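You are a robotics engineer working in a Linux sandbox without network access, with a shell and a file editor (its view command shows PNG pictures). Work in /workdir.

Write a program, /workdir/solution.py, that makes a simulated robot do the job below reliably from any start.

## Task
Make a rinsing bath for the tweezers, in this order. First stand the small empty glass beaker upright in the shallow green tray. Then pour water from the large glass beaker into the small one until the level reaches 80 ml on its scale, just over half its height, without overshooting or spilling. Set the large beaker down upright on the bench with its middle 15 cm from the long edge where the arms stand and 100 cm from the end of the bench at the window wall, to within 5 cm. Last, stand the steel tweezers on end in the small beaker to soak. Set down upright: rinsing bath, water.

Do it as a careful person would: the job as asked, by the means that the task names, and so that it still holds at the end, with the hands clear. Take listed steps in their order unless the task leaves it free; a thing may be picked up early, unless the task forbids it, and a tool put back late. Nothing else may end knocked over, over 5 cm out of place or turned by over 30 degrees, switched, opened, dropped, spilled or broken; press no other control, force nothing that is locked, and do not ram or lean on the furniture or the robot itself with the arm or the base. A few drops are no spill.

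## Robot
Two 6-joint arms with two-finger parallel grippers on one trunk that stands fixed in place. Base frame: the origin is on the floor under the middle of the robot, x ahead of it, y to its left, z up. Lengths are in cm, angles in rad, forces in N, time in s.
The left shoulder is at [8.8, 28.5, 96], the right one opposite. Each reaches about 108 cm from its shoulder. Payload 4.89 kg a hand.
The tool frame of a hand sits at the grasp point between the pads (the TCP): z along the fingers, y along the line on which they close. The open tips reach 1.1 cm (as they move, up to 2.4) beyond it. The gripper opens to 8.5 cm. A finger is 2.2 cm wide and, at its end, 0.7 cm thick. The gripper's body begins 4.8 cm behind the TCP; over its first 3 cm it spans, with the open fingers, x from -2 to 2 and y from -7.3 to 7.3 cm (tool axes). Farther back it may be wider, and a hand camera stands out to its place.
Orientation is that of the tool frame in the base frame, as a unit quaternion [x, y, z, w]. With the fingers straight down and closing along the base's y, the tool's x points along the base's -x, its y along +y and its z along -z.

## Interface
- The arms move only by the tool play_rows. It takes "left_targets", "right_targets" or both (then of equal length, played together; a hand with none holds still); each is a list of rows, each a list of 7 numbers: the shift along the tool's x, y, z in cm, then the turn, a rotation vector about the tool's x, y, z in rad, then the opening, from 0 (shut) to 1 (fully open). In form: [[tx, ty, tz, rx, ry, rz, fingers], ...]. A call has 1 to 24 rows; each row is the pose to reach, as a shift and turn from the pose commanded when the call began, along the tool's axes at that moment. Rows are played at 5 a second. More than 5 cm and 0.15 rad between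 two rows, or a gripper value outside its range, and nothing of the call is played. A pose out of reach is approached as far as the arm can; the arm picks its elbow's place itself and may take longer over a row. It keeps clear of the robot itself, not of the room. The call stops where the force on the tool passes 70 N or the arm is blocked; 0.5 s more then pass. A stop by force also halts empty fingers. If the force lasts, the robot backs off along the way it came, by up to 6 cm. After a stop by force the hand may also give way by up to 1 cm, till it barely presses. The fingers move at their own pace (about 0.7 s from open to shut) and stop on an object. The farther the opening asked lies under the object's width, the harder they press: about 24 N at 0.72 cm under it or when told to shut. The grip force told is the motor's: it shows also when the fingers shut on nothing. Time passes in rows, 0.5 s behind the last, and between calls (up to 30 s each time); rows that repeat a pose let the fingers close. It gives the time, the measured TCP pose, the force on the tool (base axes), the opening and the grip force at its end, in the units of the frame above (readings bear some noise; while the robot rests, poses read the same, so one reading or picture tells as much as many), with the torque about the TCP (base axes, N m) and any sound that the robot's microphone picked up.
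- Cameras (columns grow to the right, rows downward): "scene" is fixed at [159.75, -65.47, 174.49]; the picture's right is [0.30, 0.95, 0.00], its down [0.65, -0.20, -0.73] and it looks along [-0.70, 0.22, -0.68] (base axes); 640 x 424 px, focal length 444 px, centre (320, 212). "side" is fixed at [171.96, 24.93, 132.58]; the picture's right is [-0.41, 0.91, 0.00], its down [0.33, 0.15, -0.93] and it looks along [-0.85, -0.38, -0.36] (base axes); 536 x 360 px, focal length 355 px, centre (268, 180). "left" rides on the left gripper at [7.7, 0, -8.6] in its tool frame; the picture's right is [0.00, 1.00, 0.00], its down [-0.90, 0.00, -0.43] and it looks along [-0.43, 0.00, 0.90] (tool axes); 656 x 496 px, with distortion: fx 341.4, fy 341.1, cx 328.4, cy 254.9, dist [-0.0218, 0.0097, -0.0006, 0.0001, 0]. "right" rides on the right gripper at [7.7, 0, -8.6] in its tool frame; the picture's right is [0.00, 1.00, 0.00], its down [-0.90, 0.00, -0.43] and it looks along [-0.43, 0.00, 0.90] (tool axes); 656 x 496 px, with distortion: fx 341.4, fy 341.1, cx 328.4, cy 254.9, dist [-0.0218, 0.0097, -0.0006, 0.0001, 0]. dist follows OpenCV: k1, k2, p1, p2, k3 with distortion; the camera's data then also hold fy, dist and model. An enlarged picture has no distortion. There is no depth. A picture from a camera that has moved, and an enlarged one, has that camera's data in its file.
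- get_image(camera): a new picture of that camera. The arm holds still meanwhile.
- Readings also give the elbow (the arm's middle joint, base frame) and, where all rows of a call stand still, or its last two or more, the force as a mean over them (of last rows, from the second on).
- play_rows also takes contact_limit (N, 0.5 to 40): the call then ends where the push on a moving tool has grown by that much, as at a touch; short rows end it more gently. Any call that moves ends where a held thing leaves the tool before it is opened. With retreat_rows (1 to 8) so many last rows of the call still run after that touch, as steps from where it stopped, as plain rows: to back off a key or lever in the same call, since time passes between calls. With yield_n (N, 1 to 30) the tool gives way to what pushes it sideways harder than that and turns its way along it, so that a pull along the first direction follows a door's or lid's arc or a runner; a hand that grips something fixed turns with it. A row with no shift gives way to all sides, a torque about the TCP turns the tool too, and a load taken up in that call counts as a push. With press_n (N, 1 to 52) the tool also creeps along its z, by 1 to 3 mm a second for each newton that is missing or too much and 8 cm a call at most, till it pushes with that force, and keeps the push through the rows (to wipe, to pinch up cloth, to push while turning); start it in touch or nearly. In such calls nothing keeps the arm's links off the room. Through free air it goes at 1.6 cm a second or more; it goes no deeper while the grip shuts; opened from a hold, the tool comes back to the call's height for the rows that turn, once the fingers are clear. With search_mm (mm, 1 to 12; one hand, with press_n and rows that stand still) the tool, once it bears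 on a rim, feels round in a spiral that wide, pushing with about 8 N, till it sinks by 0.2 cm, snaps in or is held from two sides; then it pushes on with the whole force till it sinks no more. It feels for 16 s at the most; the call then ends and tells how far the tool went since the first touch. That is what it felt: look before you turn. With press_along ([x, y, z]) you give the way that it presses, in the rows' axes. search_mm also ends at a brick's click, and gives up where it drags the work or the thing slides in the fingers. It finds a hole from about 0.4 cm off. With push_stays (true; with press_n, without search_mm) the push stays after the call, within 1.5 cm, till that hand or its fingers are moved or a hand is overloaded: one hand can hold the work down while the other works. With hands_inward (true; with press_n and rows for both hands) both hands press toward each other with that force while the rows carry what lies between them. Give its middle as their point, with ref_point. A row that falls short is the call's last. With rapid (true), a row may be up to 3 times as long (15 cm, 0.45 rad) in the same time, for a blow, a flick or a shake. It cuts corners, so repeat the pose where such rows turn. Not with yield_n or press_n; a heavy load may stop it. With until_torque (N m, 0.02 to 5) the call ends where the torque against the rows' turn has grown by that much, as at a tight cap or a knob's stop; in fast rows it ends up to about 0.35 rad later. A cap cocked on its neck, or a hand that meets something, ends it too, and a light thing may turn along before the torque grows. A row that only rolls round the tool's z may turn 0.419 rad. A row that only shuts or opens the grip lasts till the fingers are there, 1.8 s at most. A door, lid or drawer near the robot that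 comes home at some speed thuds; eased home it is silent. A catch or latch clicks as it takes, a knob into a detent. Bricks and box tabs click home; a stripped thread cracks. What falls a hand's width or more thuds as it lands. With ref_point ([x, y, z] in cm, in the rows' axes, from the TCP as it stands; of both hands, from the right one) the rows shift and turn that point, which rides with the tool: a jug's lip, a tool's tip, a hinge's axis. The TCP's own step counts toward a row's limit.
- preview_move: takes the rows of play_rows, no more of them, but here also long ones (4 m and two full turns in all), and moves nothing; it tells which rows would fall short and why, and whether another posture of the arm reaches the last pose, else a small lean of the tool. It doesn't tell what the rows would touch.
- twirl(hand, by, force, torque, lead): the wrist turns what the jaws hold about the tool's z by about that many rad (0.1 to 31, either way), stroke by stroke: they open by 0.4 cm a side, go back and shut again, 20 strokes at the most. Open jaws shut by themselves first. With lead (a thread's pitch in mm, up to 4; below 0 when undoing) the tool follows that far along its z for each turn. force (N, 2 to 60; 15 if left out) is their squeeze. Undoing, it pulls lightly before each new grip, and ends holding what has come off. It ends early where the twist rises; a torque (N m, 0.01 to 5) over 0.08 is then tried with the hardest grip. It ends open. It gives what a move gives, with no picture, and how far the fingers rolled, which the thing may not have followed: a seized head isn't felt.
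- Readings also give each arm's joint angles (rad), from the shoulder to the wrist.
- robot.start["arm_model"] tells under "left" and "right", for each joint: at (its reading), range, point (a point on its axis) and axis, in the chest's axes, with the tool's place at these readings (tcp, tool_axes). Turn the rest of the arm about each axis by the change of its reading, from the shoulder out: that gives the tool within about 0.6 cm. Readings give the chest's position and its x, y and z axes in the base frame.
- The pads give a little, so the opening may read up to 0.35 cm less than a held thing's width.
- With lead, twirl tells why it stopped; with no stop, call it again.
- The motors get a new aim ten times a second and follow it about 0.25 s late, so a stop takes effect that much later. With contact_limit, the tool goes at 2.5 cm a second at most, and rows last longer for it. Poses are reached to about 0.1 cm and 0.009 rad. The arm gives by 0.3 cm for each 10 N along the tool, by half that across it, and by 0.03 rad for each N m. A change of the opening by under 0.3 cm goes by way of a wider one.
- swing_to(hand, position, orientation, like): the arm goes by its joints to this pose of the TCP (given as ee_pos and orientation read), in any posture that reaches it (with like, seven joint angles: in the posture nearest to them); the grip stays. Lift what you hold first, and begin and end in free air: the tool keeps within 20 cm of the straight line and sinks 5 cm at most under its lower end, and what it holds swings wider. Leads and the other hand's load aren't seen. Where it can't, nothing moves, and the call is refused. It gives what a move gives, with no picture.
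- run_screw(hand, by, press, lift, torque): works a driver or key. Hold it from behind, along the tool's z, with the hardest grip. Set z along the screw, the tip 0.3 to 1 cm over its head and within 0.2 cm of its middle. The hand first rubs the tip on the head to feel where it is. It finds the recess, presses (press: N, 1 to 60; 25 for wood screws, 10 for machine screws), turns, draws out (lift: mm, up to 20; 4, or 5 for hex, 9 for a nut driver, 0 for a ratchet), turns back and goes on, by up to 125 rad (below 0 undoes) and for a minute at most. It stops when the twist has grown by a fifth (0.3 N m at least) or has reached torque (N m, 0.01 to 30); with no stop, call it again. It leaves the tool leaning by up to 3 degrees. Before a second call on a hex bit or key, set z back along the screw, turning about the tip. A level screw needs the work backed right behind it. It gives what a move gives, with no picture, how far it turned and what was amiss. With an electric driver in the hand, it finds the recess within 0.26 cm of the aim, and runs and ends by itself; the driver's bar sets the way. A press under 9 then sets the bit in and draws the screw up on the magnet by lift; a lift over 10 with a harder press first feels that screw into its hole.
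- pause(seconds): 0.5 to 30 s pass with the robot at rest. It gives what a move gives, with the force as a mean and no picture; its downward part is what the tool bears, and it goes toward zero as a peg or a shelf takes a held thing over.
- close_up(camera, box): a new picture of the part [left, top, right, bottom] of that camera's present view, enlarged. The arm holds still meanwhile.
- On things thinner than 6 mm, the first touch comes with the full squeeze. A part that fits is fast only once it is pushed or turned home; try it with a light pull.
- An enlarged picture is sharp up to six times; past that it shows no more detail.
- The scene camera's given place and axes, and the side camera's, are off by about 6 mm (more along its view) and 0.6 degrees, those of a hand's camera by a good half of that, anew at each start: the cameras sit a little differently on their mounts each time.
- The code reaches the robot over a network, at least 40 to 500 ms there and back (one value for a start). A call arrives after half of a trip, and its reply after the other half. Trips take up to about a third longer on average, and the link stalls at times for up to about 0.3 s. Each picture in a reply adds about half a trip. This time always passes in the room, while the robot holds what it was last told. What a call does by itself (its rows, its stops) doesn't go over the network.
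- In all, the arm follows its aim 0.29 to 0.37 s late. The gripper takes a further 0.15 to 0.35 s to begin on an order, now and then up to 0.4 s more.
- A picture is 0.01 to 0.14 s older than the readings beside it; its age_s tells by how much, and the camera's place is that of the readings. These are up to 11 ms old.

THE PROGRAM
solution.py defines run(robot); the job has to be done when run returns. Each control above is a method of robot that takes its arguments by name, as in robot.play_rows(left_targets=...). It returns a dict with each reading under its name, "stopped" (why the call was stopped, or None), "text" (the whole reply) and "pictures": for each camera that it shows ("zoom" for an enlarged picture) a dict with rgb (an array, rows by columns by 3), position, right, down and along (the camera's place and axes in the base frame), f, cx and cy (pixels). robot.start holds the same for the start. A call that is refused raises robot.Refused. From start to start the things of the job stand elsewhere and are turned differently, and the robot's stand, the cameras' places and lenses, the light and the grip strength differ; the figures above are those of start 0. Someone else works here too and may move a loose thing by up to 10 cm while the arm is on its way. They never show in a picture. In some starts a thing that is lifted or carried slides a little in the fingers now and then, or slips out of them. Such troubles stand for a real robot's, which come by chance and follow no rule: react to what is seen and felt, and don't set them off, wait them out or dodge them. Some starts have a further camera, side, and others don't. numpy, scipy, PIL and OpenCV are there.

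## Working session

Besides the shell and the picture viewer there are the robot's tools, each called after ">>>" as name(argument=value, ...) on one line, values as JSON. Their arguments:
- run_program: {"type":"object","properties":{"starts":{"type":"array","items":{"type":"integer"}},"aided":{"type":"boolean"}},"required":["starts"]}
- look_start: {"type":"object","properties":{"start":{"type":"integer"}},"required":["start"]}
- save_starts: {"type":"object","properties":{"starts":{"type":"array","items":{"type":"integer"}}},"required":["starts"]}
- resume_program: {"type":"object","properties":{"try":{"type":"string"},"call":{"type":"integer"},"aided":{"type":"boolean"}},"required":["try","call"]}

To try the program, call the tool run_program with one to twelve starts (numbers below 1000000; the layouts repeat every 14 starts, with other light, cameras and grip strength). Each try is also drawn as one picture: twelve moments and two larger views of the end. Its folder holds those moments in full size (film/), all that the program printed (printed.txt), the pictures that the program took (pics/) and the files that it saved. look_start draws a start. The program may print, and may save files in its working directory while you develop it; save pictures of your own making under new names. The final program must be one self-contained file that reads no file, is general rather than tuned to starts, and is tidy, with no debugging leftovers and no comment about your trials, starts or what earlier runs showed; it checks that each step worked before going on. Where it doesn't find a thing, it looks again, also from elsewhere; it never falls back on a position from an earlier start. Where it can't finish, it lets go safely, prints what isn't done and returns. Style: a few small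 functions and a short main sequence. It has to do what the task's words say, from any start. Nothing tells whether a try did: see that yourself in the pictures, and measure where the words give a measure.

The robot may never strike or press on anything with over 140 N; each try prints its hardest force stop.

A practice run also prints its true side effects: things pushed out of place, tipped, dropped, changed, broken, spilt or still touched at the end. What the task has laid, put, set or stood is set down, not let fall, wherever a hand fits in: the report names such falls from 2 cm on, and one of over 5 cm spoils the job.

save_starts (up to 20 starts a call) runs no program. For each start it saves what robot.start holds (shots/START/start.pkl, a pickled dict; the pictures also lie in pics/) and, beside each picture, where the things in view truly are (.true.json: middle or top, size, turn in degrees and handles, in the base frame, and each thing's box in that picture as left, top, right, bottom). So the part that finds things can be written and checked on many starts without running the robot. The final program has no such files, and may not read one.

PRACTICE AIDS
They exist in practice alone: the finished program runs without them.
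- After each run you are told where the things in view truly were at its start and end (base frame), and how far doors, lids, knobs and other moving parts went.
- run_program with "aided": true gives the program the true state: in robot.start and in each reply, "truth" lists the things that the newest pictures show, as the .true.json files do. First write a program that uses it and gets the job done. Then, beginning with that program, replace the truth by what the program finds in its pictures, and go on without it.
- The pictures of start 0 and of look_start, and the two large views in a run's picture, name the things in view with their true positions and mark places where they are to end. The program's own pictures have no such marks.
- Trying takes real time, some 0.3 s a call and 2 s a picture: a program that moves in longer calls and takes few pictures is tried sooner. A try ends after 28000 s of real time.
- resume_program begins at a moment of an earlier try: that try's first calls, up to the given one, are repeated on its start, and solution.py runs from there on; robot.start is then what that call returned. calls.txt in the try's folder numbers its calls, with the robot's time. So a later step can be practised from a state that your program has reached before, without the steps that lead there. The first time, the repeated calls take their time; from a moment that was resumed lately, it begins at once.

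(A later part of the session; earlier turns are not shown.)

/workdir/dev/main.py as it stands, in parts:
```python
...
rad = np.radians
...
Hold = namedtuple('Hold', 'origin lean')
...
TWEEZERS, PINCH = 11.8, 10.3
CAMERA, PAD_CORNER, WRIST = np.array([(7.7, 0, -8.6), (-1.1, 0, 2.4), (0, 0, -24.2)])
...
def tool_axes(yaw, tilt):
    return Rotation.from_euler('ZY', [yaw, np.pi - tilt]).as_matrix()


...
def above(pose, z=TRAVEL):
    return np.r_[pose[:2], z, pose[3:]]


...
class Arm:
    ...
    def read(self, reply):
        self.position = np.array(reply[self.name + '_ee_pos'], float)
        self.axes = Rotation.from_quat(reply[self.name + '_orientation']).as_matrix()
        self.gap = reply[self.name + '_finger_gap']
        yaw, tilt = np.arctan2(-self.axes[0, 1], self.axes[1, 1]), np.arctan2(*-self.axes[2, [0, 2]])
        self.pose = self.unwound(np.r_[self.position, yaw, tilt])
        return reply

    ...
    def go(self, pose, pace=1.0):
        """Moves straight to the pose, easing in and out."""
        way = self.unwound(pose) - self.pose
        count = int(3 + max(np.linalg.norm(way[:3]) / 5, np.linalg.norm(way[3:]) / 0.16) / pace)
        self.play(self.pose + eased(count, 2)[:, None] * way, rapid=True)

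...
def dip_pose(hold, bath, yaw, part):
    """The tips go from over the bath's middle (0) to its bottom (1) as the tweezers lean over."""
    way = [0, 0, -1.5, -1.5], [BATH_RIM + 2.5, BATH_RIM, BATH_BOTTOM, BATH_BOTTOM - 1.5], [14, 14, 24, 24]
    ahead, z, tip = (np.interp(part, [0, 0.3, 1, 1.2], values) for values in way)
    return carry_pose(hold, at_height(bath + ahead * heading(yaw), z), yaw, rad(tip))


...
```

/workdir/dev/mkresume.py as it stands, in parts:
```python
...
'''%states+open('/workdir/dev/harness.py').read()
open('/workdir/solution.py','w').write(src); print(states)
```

View /workdir/v/a.png

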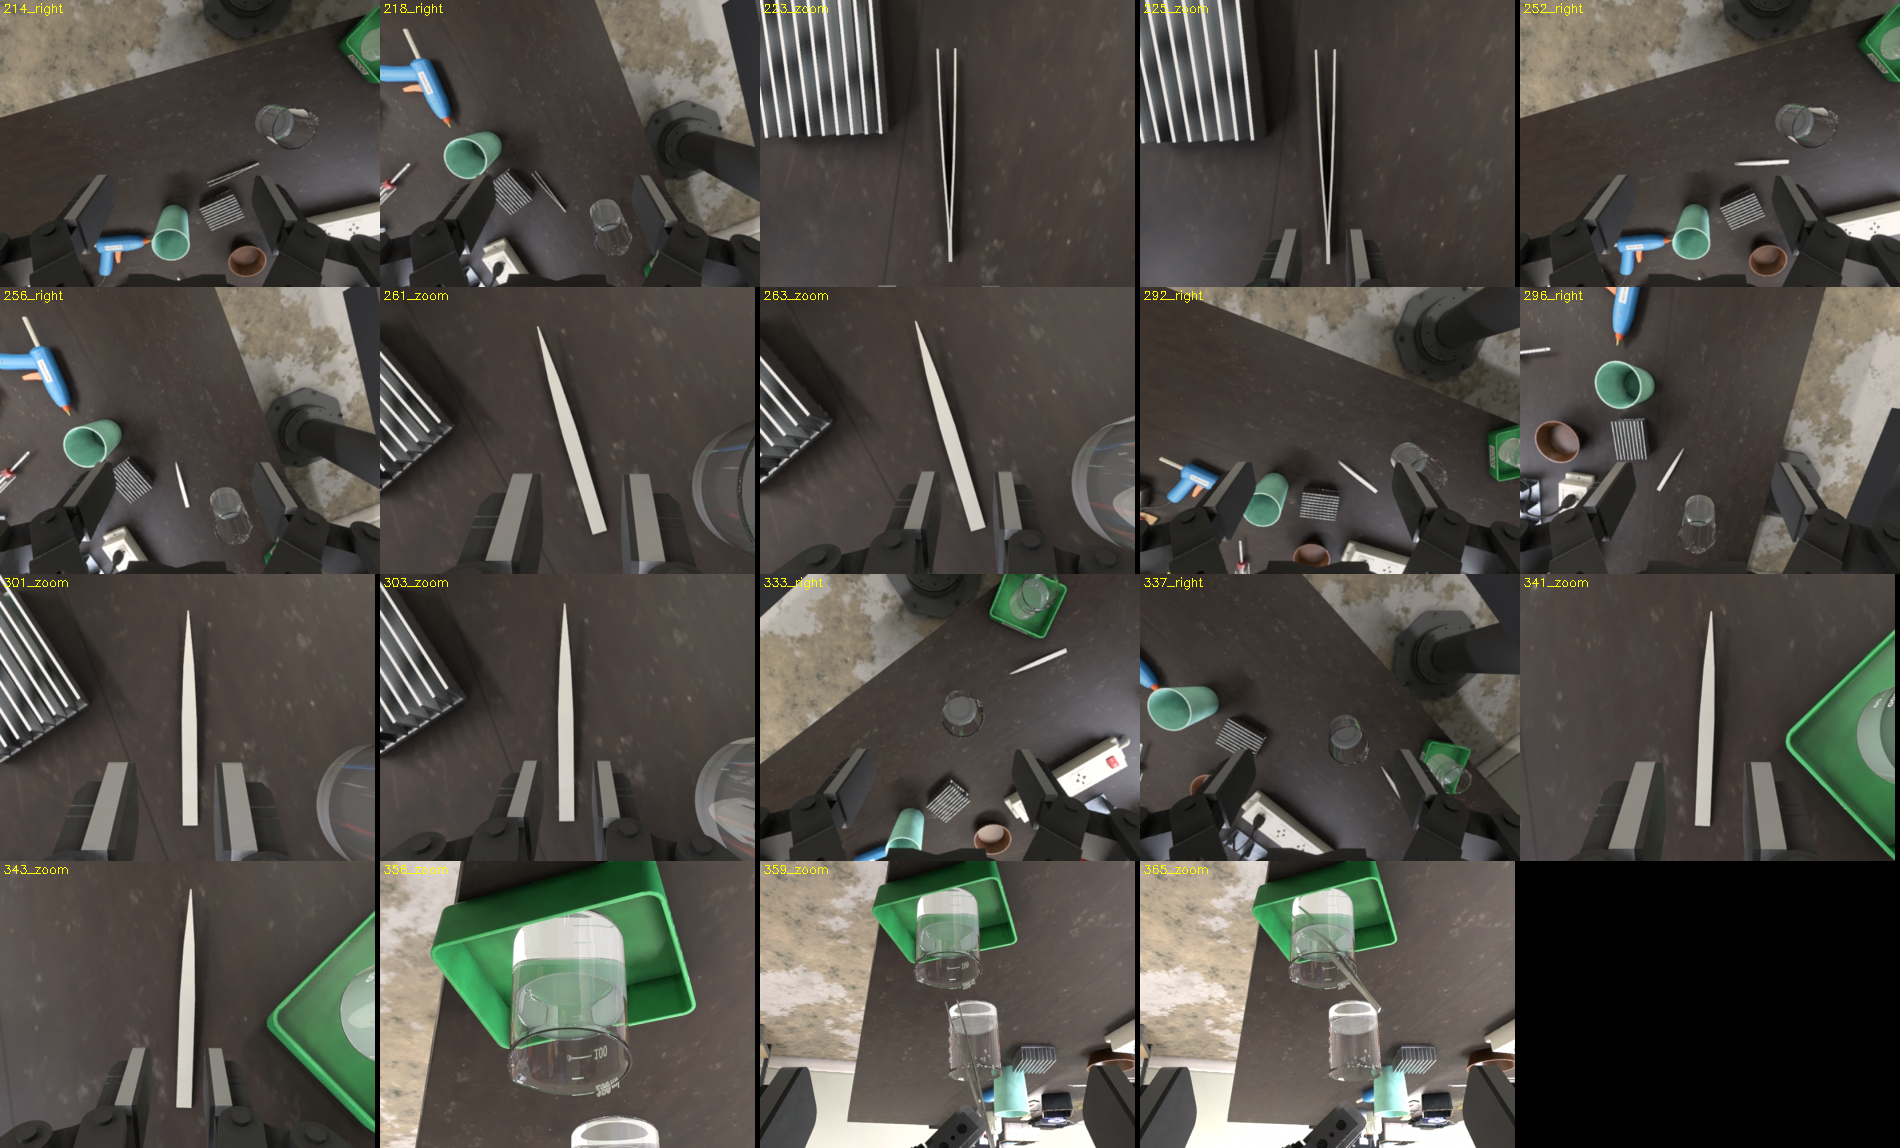

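```bash
cd /workdir; cat > solution.py <<'EOF'
def run(robot):
    print(robot.start['text'][-700:])
    r = robot.pause(seconds=0.5)
    print([t for t in r.get('truth', []) if 'tweez' in t['name']])
EOF
```

```text
(no output)
```

>>> resume_program(try="022_start136", call=318, aided=true)

```text
start 136: the program ran to its end; ended at 447 s after 1 calls; force stops 0; side effects: tweezers leg is still touched; tweezers was dropped, not set down; picture: runs/023_start136/film.png
truly, at the start (base frame, cm): small rinsing beaker middle [43.1, 23.5, 78.5], turned 45.0 degrees; good cell tray top [43.8, -4.7, 75.2], turned 34.0 degrees; water beaker middle [46.9, 10.8, 79.7], turned -148.0 degrees; bench back strip top [51.0, -60.0, 75.0], turned 90.0 degrees; steel tweezers middle [61.9, -35.3, 75.4], turned 101.0 degrees; blue sponge bowl middle [65.2, 32.0, 78.4], turned 90.0 degrees; good cell tray middle [43.8, -4.7, 76.3], turned 34.0 degrees; tweezers leg middle [62.2, -33.9, 75.4], turned to -0.0 degrees (shut 0.0, open 5.0); sponge middle [52.0, 37.0, 76.6]; lithium cell middle [78.0, 36.0, 76.3], turned -180.0 degrees; lithium cell middle [78.0, 38.6, 76.3], turned -180.0 degrees; lithium cell middle [78.0, 33.4, 76.3], turned 180.0 degrees; lithium cell middle [78.0, 41.2, 76.3], turned 180.0 degrees; lithium cell middle [78.0, 30.8, 76.3], turned 180.0 degrees; lithium cell middle [78.0, 43.8, 76.3], turned -180.0 degrees; iron plug middle [80.5, -24.5, 79.6], turned 90.0 degrees
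truly, at the end (base frame, cm): small rinsing beaker middle [43.6, -4.6, 78.9], turned 44.0 degrees; good cell tray top [43.8, -4.7, 75.2], turned 34.0 degrees; water beaker middle [53.0, -24.9, 79.7], turned -82.0 degrees; bench back strip top [51.0, -60.0, 75.0], turned 90.0 degrees; steel tweezers middle [45.5, -4.0, 90.8], turned 14.0 degrees; tweezers leg middle [45.3, -4.0, 92.2], turned to -0.0 degrees (shut 0.0, open 5.0); good cell tray middle [43.8, -4.7, 76.3], turned 34.0 degrees; sponge middle [52.0, 37.0, 76.6]; blue sponge bowl middle [65.2, 32.0, 78.4], turned 90.0 degrees; power strip switch middle [80.5, -5.0, 78.5], turned to 12.0 degrees (shut -12.0, open 12.0); sliding cell contact middle [76.2, 20.3, 78.5], slid to 0.0 (shut 0.0, open 1.5); cell tester middle [78.2, 15.7, 77.1], turned 90.0 degrees; iron plug middle [80.5, -24.5, 79.6], turned 90.0 degrees
truly, parts that move: tweezers leg turns from 0 (shut) to 5 (open) degrees: -0 at the start, -0 to 4.8 on the way, -0 at the end; power strip switch turns from -12 (shut) to 12 (open) degrees: 12 at the start, 12 to 12 on the way, 12 at the end; glue gun trigger turns from 0 (shut) to 20 (open) degrees: -0 at the start, -0 to -0 on the way, -0 at the end; sliding cell contact slides from 0 (shut) to 15 (open) mm: 0 at the start, 0 to 0 on the way, 0 at the end; load test key slides from 0 (shut) to 3 (open) mm: -0 at the start, -0 to -0 on the way, -0 at the end
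1.91 times; it has an f, cx and cy of its own
[{'name': 'steel tweezers', 'centre': [45.5, -4.0, 90.8], 'size': [11.8, 0.5, 0.8], 'yaw': 14.0, 'tilt': 90, 'foot_top_z': [85.0, 96.6]}, {'name': 'tweezers leg', 'centre': [45.3, -4.0, 92.2], 'moves': 'turns', 'axis': [0.25, -0.97, 0.0], 'pivot': [46.2, -3.8, 94.9], 'now': -0.0, 'shut_open': [0.0, 5.0]}]
```

>>> resume_program(try="022_start136", call=245, aided=true)

```text
start 136: the program ran to its end; ended at 337 s after 1 calls; force stops 0; side effects: none; picture: runs/024_start136/film.png
truly, at the start (base frame, cm): small rinsing beaker middle [43.1, 23.5, 78.5], turned 45.0 degrees; good cell tray top [43.8, -4.7, 75.2], turned 34.0 degrees; water beaker middle [46.9, 10.8, 79.7], turned -148.0 degrees; bench back strip top [51.0, -60.0, 75.0], turned 90.0 degrees; steel tweezers middle [61.9, -35.3, 75.4], turned 101.0 degrees; blue sponge bowl middle [65.2, 32.0, 78.4], turned 90.0 degrees; good cell tray middle [43.8, -4.7, 76.3], turned 34.0 degrees; tweezers leg middle [62.2, -33.9, 75.4], turned to -0.0 degrees (shut 0.0, open 5.0); sponge middle [52.0, 37.0, 76.6]; lithium cell middle [78.0, 36.0, 76.3], turned -180.0 degrees; lithium cell middle [78.0, 38.6, 76.3], turned -180.0 degrees; lithium cell middle [78.0, 33.4, 76.3], turned 180.0 degrees; lithium cell middle [78.0, 41.2, 76.3], turned 180.0 degrees; lithium cell middle [78.0, 30.8, 76.3], turned 180.0 degrees; lithium cell middle [78.0, 43.8, 76.3], turned -180.0 degrees; iron plug middle [80.5, -24.5, 79.6], turned 90.0 degrees
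truly, at the end (base frame, cm): small rinsing beaker middle [43.6, -4.6, 78.9], turned 44.0 degrees; good cell tray top [43.8, -4.7, 75.2], turned 34.0 degrees; water beaker middle [53.0, -24.9, 79.7], turned -82.0 degrees; bench back strip top [51.0, -60.0, 75.0], turned 90.0 degrees; steel tweezers middle [60.9, -33.4, 75.1], turned 69.0 degrees; good cell tray middle [43.8, -4.7, 76.3], turned 34.0 degrees; mint pen cup middle [69.5, -50.5, 79.6], turned 90.0 degrees; glue gun middle [75.7, -66.7, 76.3], turned 82.0 degrees; glue gun trigger middle [75.6, -66.2, 76.3], turned to -0.0 degrees (shut 0.0, open 20.0); aluminium heat sink middle [69.5, -39.5, 76.4], turned 102.0 degrees
truly, parts that move: tweezers leg turns from 0 (shut) to 5 (open) degrees: -0 at the start, -0 to 4.8 on the way, -0 at the end; power strip switch turns from -12 (shut) to 12 (open) degrees: 12 at the start, 12 to 12 on the way, 12 at the end; glue gun trigger turns from 0 (shut) to 20 (open) degrees: -0 at the start, -0 to -0 on the way, -0 at the end; sliding cell contact slides from 0 (shut) to 15 (open) mm: 0 at the start, 0 to 0 on the way, 0 at the end; load test key slides from 0 (shut) to 3 (open) mm: -0 at the start, -0 to -0 on the way, -0 at the end
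taken
[{'name': 'steel tweezers', 'centre': [60.9, -33.4, 75.1], 'size': [11.8, 0.5, 0.8], 'yaw': 69.0, 'tilt': 90, 'foot_top_z': [74.6, 75.6]}]
```

```bash
cd /workdir; cp dev/main.py solution.py; cat >> solution.py <<'EOF'
def note(*a): pass
def run(robot):
    robot.start=dict(robot.start); robot.start['pictures']={k:robot.get_image(camera=k)['pictures'][k] for k in ('left','right')}
    left, right = Arm(robot,'left'), Arm(robot,'right'); left.other, right.other = right, left
    right.opening=0
    def show(tag):
        r=robot.get_image(camera='right')
        t=[t for t in r.get('truth',[]) if 'tweez' in t['name']]
        loc=[np.round((np.array(x['centre'])-right.position)@right.axes,2) for x in t]
        print(tag,r['time'],right.pose.round(2),r['right_finger_gap'],r['right_grasp_force'],loc,[(x.get('yaw'),x.get('tilt'),x.get('now')) for x in t])
    show('start')
    up=above(right.pose,99)
    right.go(up,0.5); show('up')
    hold=Hold(PAD_CORNER + tool_axes(0, rad(60)).T @ (-0.2, 0, -PINCH), rad(60))
    start=dip_pose(hold,np.array([43.6,-4.6]),rad(30),0); end=above(start,start[2]+3); a=right.pose.copy()
    for k in range(1,7):
        try: right.go(a+(end-a)*k/6,0.6)
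        except Setback as e: print(e)
        show(k)
EOF
```

```text
(no output)
```

>>> resume_program(try="022_start136", call=271, aided=true)

```text
start 136: the program crashed; ended at 376 s after 3 calls; force stops 0; side effects: tweezers is still touched; tweezers leg is still touched; picture: runs/025_start136/film.png
truly, at the start (base frame, cm): small rinsing beaker middle [43.1, 23.5, 78.5], turned 45.0 degrees; good cell tray top [43.8, -4.7, 75.2], turned 34.0 degrees; water beaker middle [46.9, 10.8, 79.7], turned -148.0 degrees; bench back strip top [51.0, -60.0, 75.0], turned 90.0 degrees; steel tweezers middle [61.9, -35.3, 75.4], turned 101.0 degrees; blue sponge bowl middle [65.2, 32.0, 78.4], turned 90.0 degrees; good cell tray middle [43.8, -4.7, 76.3], turned 34.0 degrees; tweezers leg middle [62.2, -33.9, 75.4], turned to -0.0 degrees (shut 0.0, open 5.0); sponge middle [52.0, 37.0, 76.6]; lithium cell middle [78.0, 36.0, 76.3], turned -180.0 degrees; lithium cell middle [78.0, 38.6, 76.3], turned -180.0 degrees; lithium cell middle [78.0, 33.4, 76.3], turned 180.0 degrees; lithium cell middle [78.0, 41.2, 76.3], turned 180.0 degrees; lithium cell middle [78.0, 30.8, 76.3], turned 180.0 degrees; lithium cell middle [78.0, 43.8, 76.3], turned -180.0 degrees; iron plug middle [80.5, -24.5, 79.6], turned 90.0 degrees
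truly, at the end (base frame, cm): small rinsing beaker middle [43.6, -4.6, 78.9], turned 44.0 degrees; good cell tray top [43.8, -4.7, 75.2], turned 34.0 degrees; water beaker middle [53.0, -24.9, 79.7], turned -82.0 degrees; bench back strip top [51.0, -60.0, 75.0], turned 90.0 degrees; tweezers leg middle [61.2, -32.3, 91.3], turned to -0.0 degrees (shut 0.0, open 5.0); aluminium heat sink middle [69.5, -39.5, 76.4], turned 102.0 degrees; iron plug middle [80.5, -24.5, 79.6], turned 90.0 degrees; mint pen cup middle [69.5, -50.5, 79.6], turned 90.0 degrees; brown scrap bowl middle [84.0, -36.5, 76.4], turned 90.0 degrees; power strip switch middle [80.5, -5.0, 78.5], turned to 12.0 degrees (shut -12.0, open 12.0); sponge middle [52.0, 37.0, 76.6]; good cell tray middle [43.8, -4.7, 76.3], turned 34.0 degrees; bench rag middle [50.7, 56.3, 75.3], its own corners [[57.6, 48.8, 75.3], [58.0, 62.8, 75.3], [44.1, 63.5, 75.5], [43.7, 49.6, 75.3]], 100% lying open; blue sponge bowl middle [65.2, 32.0, 78.4], turned 90.0 degrees; iron stand middle [93.0, -17.0, 77.1], turned 90.0 degrees; lithium cell middle [78.0, 43.8, 76.3], turned -180.0 degrees
truly, parts that move: tweezers leg turns from 0 (shut) to 5 (open) degrees: -0 at the start, -0 to -0 on the way, -0 at the end; glue gun trigger turns from 0 (shut) to 20 (open) degrees: -0 at the start, -0 to -0 on the way, -0 at the end; power strip switch turns from -12 (shut) to 12 (open) degrees: 12 at the start, 12 to 12 on the way, 12 at the end; sliding cell contact slides from 0 (shut) to 15 (open) mm: 0 at the start, 0 to 0 on the way, 0 at the end
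Traceback (most recent call last):
  File "solution.py", line 1027, in run
    show('start')
    ~~~~^^^^^^^^^
  File "solution.py", line 1026, in show
    print(tag,r['time'],right.pose.round(2),r['right_finger_gap'],r['right_grasp_force'],loc,[(x.get('yaw'),x.get('tilt'),x.get('now')) for x in t])
              ~^^^^^^^^
KeyError: 'time'
```

```bash
cd /workdir; python3 - <<'EOF'
s=open('/workdir/solution.py').read()
s=s.replace("        r=robot.get_image(camera='right')\n","        r=robot.get_image(camera='right'); r={**robot.pause(seconds=0.5),'truth':r.get('truth',[])}\n")
open('/workdir/solution.py','w').write(s)
EOF
```

```text
(no output)
```

>>> resume_program(try="022_start136", call=271, aided=true)

```text
start 136: the program ran to its end; ended at 402 s after 25 calls; force stops 0; side effects: tweezers leg is still touched; picture: runs/026_start136/film.png
truly, at the start (base frame, cm): small rinsing beaker middle [43.1, 23.5, 78.5], turned 45.0 degrees; good cell tray top [43.8, -4.7, 75.2], turned 34.0 degrees; water beaker middle [46.9, 10.8, 79.7], turned -148.0 degrees; bench back strip top [51.0, -60.0, 75.0], turned 90.0 degrees; steel tweezers middle [61.9, -35.3, 75.4], turned 101.0 degrees; blue sponge bowl middle [65.2, 32.0, 78.4], turned 90.0 degrees; good cell tray middle [43.8, -4.7, 76.3], turned 34.0 degrees; tweezers leg middle [62.2, -33.9, 75.4], turned to -0.0 degrees (shut 0.0, open 5.0); sponge middle [52.0, 37.0, 76.6]; lithium cell middle [78.0, 36.0, 76.3], turned -180.0 degrees; lithium cell middle [78.0, 38.6, 76.3], turned -180.0 degrees; lithium cell middle [78.0, 33.4, 76.3], turned 180.0 degrees; lithium cell middle [78.0, 41.2, 76.3], turned 180.0 degrees; lithium cell middle [78.0, 30.8, 76.3], turned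 180.0 degrees; lithium cell middle [78.0, 43.8, 76.3], turned -180.0 degrees; iron plug middle [80.5, -24.5, 79.6], turned 90.0 degrees
truly, at the end (base frame, cm): small rinsing beaker middle [43.6, -4.6, 78.9], turned 44.0 degrees; good cell tray top [43.8, -4.7, 75.2], turned 34.0 degrees; water beaker middle [53.0, -24.9, 79.7], turned -82.0 degrees; bench back strip top [51.0, -60.0, 75.0], turned 90.0 degrees; steel tweezers middle [45.2, -3.6, 93.5], turned 29.0 degrees; tweezers leg middle [45.1, -3.7, 94.9], turned to -0.0 degrees (shut 0.0, open 5.0); good cell tray middle [43.8, -4.7, 76.3], turned 34.0 degrees; sponge middle [52.0, 37.0, 76.6]; bench rag middle [50.7, 56.3, 75.3], its own corners [[57.6, 48.8, 75.3], [58.0, 62.8, 75.3], [44.1, 63.5, 75.5], [43.7, 49.6, 75.3]], 100% lying open; blue sponge bowl middle [65.2, 32.0, 78.4], turned 90.0 degrees; power strip switch middle [80.5, -5.0, 78.5], turned to 12.0 degrees (shut -12.0, open 12.0); lithium cell middle [78.0, 43.8, 76.3], turned -180.0 degrees; lithium cell middle [78.0, 41.2, 76.3], turned 180.0 degrees; lithium cell middle [78.0, 38.6, 76.3], turned -180.0 degrees; lithium cell middle [78.0, 36.0, 76.3], turned -180.0 degrees; untested cell tray middle [78.0, 36.0, 76.1], turned 90.0 degrees
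truly, parts that move: tweezers leg turns from 0 (shut) to 5 (open) degrees: -0 at the start, -0 to -0 on the way, -0 at the end; power strip switch turns from -12 (shut) to 12 (open) degrees: 12 at the start, 12 to 12 on the way, 12 at the end
start 377.5 [ 62.46 -29.23  93.51   1.18  -0.53] 0.81 38.1 [array([1.75, 0.01, 3.58])] [(None, None, -0.0)]
up 381.1 [ 62.49 -29.27  98.91   1.18  -0.52] 0.81 38.7 [array([ 1.72, -0.03,  3.54])] [(None, None, -0.0)]
1 384.6 [ 59.33 -25.01  98.79   1.07  -0.31] 0.81 38.3 [array([1.68, 0.04, 3.77])] [(None, None, -0.0)]
2 388.0 [ 5.631e+01 -2.110e+01  9.890e+01  9.700e-01 -8.000e-02] 0.81 38.4 [array([ 1.64, -0.  ,  3.75])] [(None, None, -0.0)]
3 391.5 [ 53.18 -16.85  98.87   0.85   0.14] 0.81 39.4 [array([1.7 , 0.01, 3.77])] [(None, None, -0.0)]
4 395.0 [ 49.93 -12.8   98.68   0.75   0.36] 0.81 39.1 [array([ 1.66, -0.04,  3.74])] [(None, None, -0.0)]
5 398.6 [46.86 -8.63 98.64  0.63  0.59] 0.81 38.6 [array([1.67, 0.02, 3.74])] [(None, None, -0.0)]
6 402.1 [43.75 -4.46 98.66  0.52  0.8 ] 0.81 38.7 [array([ 1.69, -0.03,  3.8 ])] [(None, None, -0.0)]
```

```bash
cd /workdir; for d in runs/0{09,10,11,12,15,16,20}_start*; do [ -f $d/debug.txt ] || continue; if grep -qE "SLID|slipped|left the tool" $d/debug.txt; then echo "== $d"; grep -nE "SLID|slipped|left the tool| pinch " $d/debug.txt | cut -c1-135 | sed 's/stopped stopped in//; s/; the commanded.*//'; fi; done 2>&1 | head -150
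```

```text
== runs/011_start17
116:136  198.0 hold left [ 0.15  0.   -0.55] -0.57 0.83 unmoved 0.62 SLID gap 6.76
134:163  242.8 pinch 0.37
== runs/012_start29
81:106  133.1 hold left [ 0.5  -0.05 -0.3 ] -2.58 0.8 unmoved 0.65 SLID gap 6.95
137:164  223.7 pinch 0.36
138:165  226.3     row 10 (right hand): the held thing left the tool
141:165  226.3 SETBACK the load has slipped out of the right hand
== runs/012_start32
83:108  143.6 hold left [ 0.3   0.15 -0.4 ] 0.0 0.83 unmoved 0.76 SLID gap 6.9
139:165  235.4 pinch 0.35
140:166  237.6     row 9 (right hand): the held thing left the tool
142:166  237.6 SETBACK the load has slipped out of the right hand
160:202  279.4 pinch 0.35
164:206  284.7     row 7 (right hand): the held thing left the tool
167:206  284.7 SETBACK the load has slipped out of the right hand
185:240  323.2 pinch 0.47
== runs/012_start33
129:149  208.6 hold left [ 0.8  0.1 -0.2] 3.44 0.79 unmoved 0.71 SLID gap 7.04
144:173  246.2 pinch 0.33
== runs/012_start39
124:144  233.0 hold left [ 0.1  -0.05 -0.45] -1.15 0.82 unmoved 0.75 SLID gap 6.76
139:168  276.5 pinch 0.34
140:169  280.1     row 12 (right hand): the held thing left the tool
143:169  280.1 SETBACK the load has slipped out of the right hand
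162:203  329.5 pinch 0.36
167:208  339.0     row 12 (right hand): the held thing left the tool
170:208  339.0 SETBACK the load has slipped out of the right hand
== runs/012_start40
138:166  225.9 pinch 0.34
139:167  228.2     row 9 (right hand): the held thing left the tool
141:167  228.2 SETBACK the load has slipped out of the right hand
178:237  308.0 pinch 0.36
== runs/015_start101
82:133  162.1 hold left [ 0.7  0.  -0.7] 3.15 0.74 unmoved 0.68 SLID gap 6.95
131:194  259.2 pinch 0.35
== runs/015_start104
33: 56   68.7 hold left [ 0.05  0.1  -1.75] 0.0 0.58 unmoved 0.39 SLID gap 5.61
176:281  413.8 pinch 0.33
== runs/015_start106
48: 79   98.5 hold left [ 0.05  0.   -2.8 ] 0.0 0.68 unmoved 0.38 SLID gap 5.58
147:230  347.3 pinch 0.36
== runs/016_start113
33: 54   63.3     row 11 (left hand): the held thing left the tool
34: 54   63.3 SETBACK the load has slipped out of the left hand
127:196  286.6 pinch 0.37
128:197  290.5     row 12 (right hand): the held thing left the tool
130:197  290.5 SETBACK the load has slipped out of the right hand
148:232  347.1 pinch 0.82
149:233  351.0     row 12 (right hand): the held thing left the tool
151:233  351.0 SETBACK the load has slipped out of the right hand
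169:267  405.4 pinch 0.38
== runs/016_start114
60: 95  158.4     row 12 (left hand): the held thing left the tool
61: 95  158.4 SETBACK the load has slipped out of the left hand
90:146  238.9 hold left [ 0.05  0.   -0.5 ] -0.57 0.81 unmoved 0.74 SLID gap 6.97
133:203  382.9 pinch 0.33
== runs/016_start115
96:140  197.8 hold left [ 0.05  0.   -0.8 ] -4.3 0.78 unmoved 0.58 SLID gap 6.77
112:169  254.2 pinch 0.38
== runs/016_start124
111:166  226.2 hold left [ 0.2   0.   -0.85] -2.29 0.81 unmoved 0.6 SLID gap 6.76
== runs/016_start125
136:191  250.7 pinch 0.34
142:202  272.2 hold right [-0.    0.3  -0.15] -5.73 0.5 unmoved 0.27 SLID gap 0.34
== runs/020_start126
158:238  313.3 pinch 0.36
160:239  316.5 SETBACK the load has slipped out of the right hand
161:242  317.5     row 1 (right hand): the held thing left the tool
183:278  363.4 pinch 0.79
186:281  369.2     row 7 (right hand): the held thing left the tool
188:281  369.2 SETBACK the load has slipped out of the right hand
210:319  418.3 pinch 0.83
== runs/020_start129
96:138  200.4 hold left [ 0.05  0.15 -0.45] -2.29 0.8 unmoved 0.68 SLID gap 6.72
123:185  273.5 pinch 0.35
== runs/020_start131
60: 96  121.8     row 12 (left hand): the held thing left the tool
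61: 96  121.8 SETBACK the load has slipped out of the left hand
151:235  337.7 pinch 0.38
== runs/020_start132
33: 53   69.2 hold left [ 0.2   0.   -2.55] 0.57 0.62 unmoved 0.35 SLID gap 5.58
162:244  362.4 pinch 0.37
163:245  365.8     row 12 (right hand): the held thing left the tool
165:245  365.8 SETBACK the load has slipped out of the right hand
183:279  414.9 pinch 0.83
```

```bash
cd /workdir; wc -l dev/main.py; cat dev/build.sh
```

```text
1016 dev/main.py
#!/bin/bash
cd /workdir
if [ "$1" = final ]; then grep -v '#D$' dev/main.py > solution.py; else cat dev/main.py dev/harness.py > solution.py; fi
python3 -c "import ast;ast.parse(open('solution.py').read())" && wc -l solution.py
```

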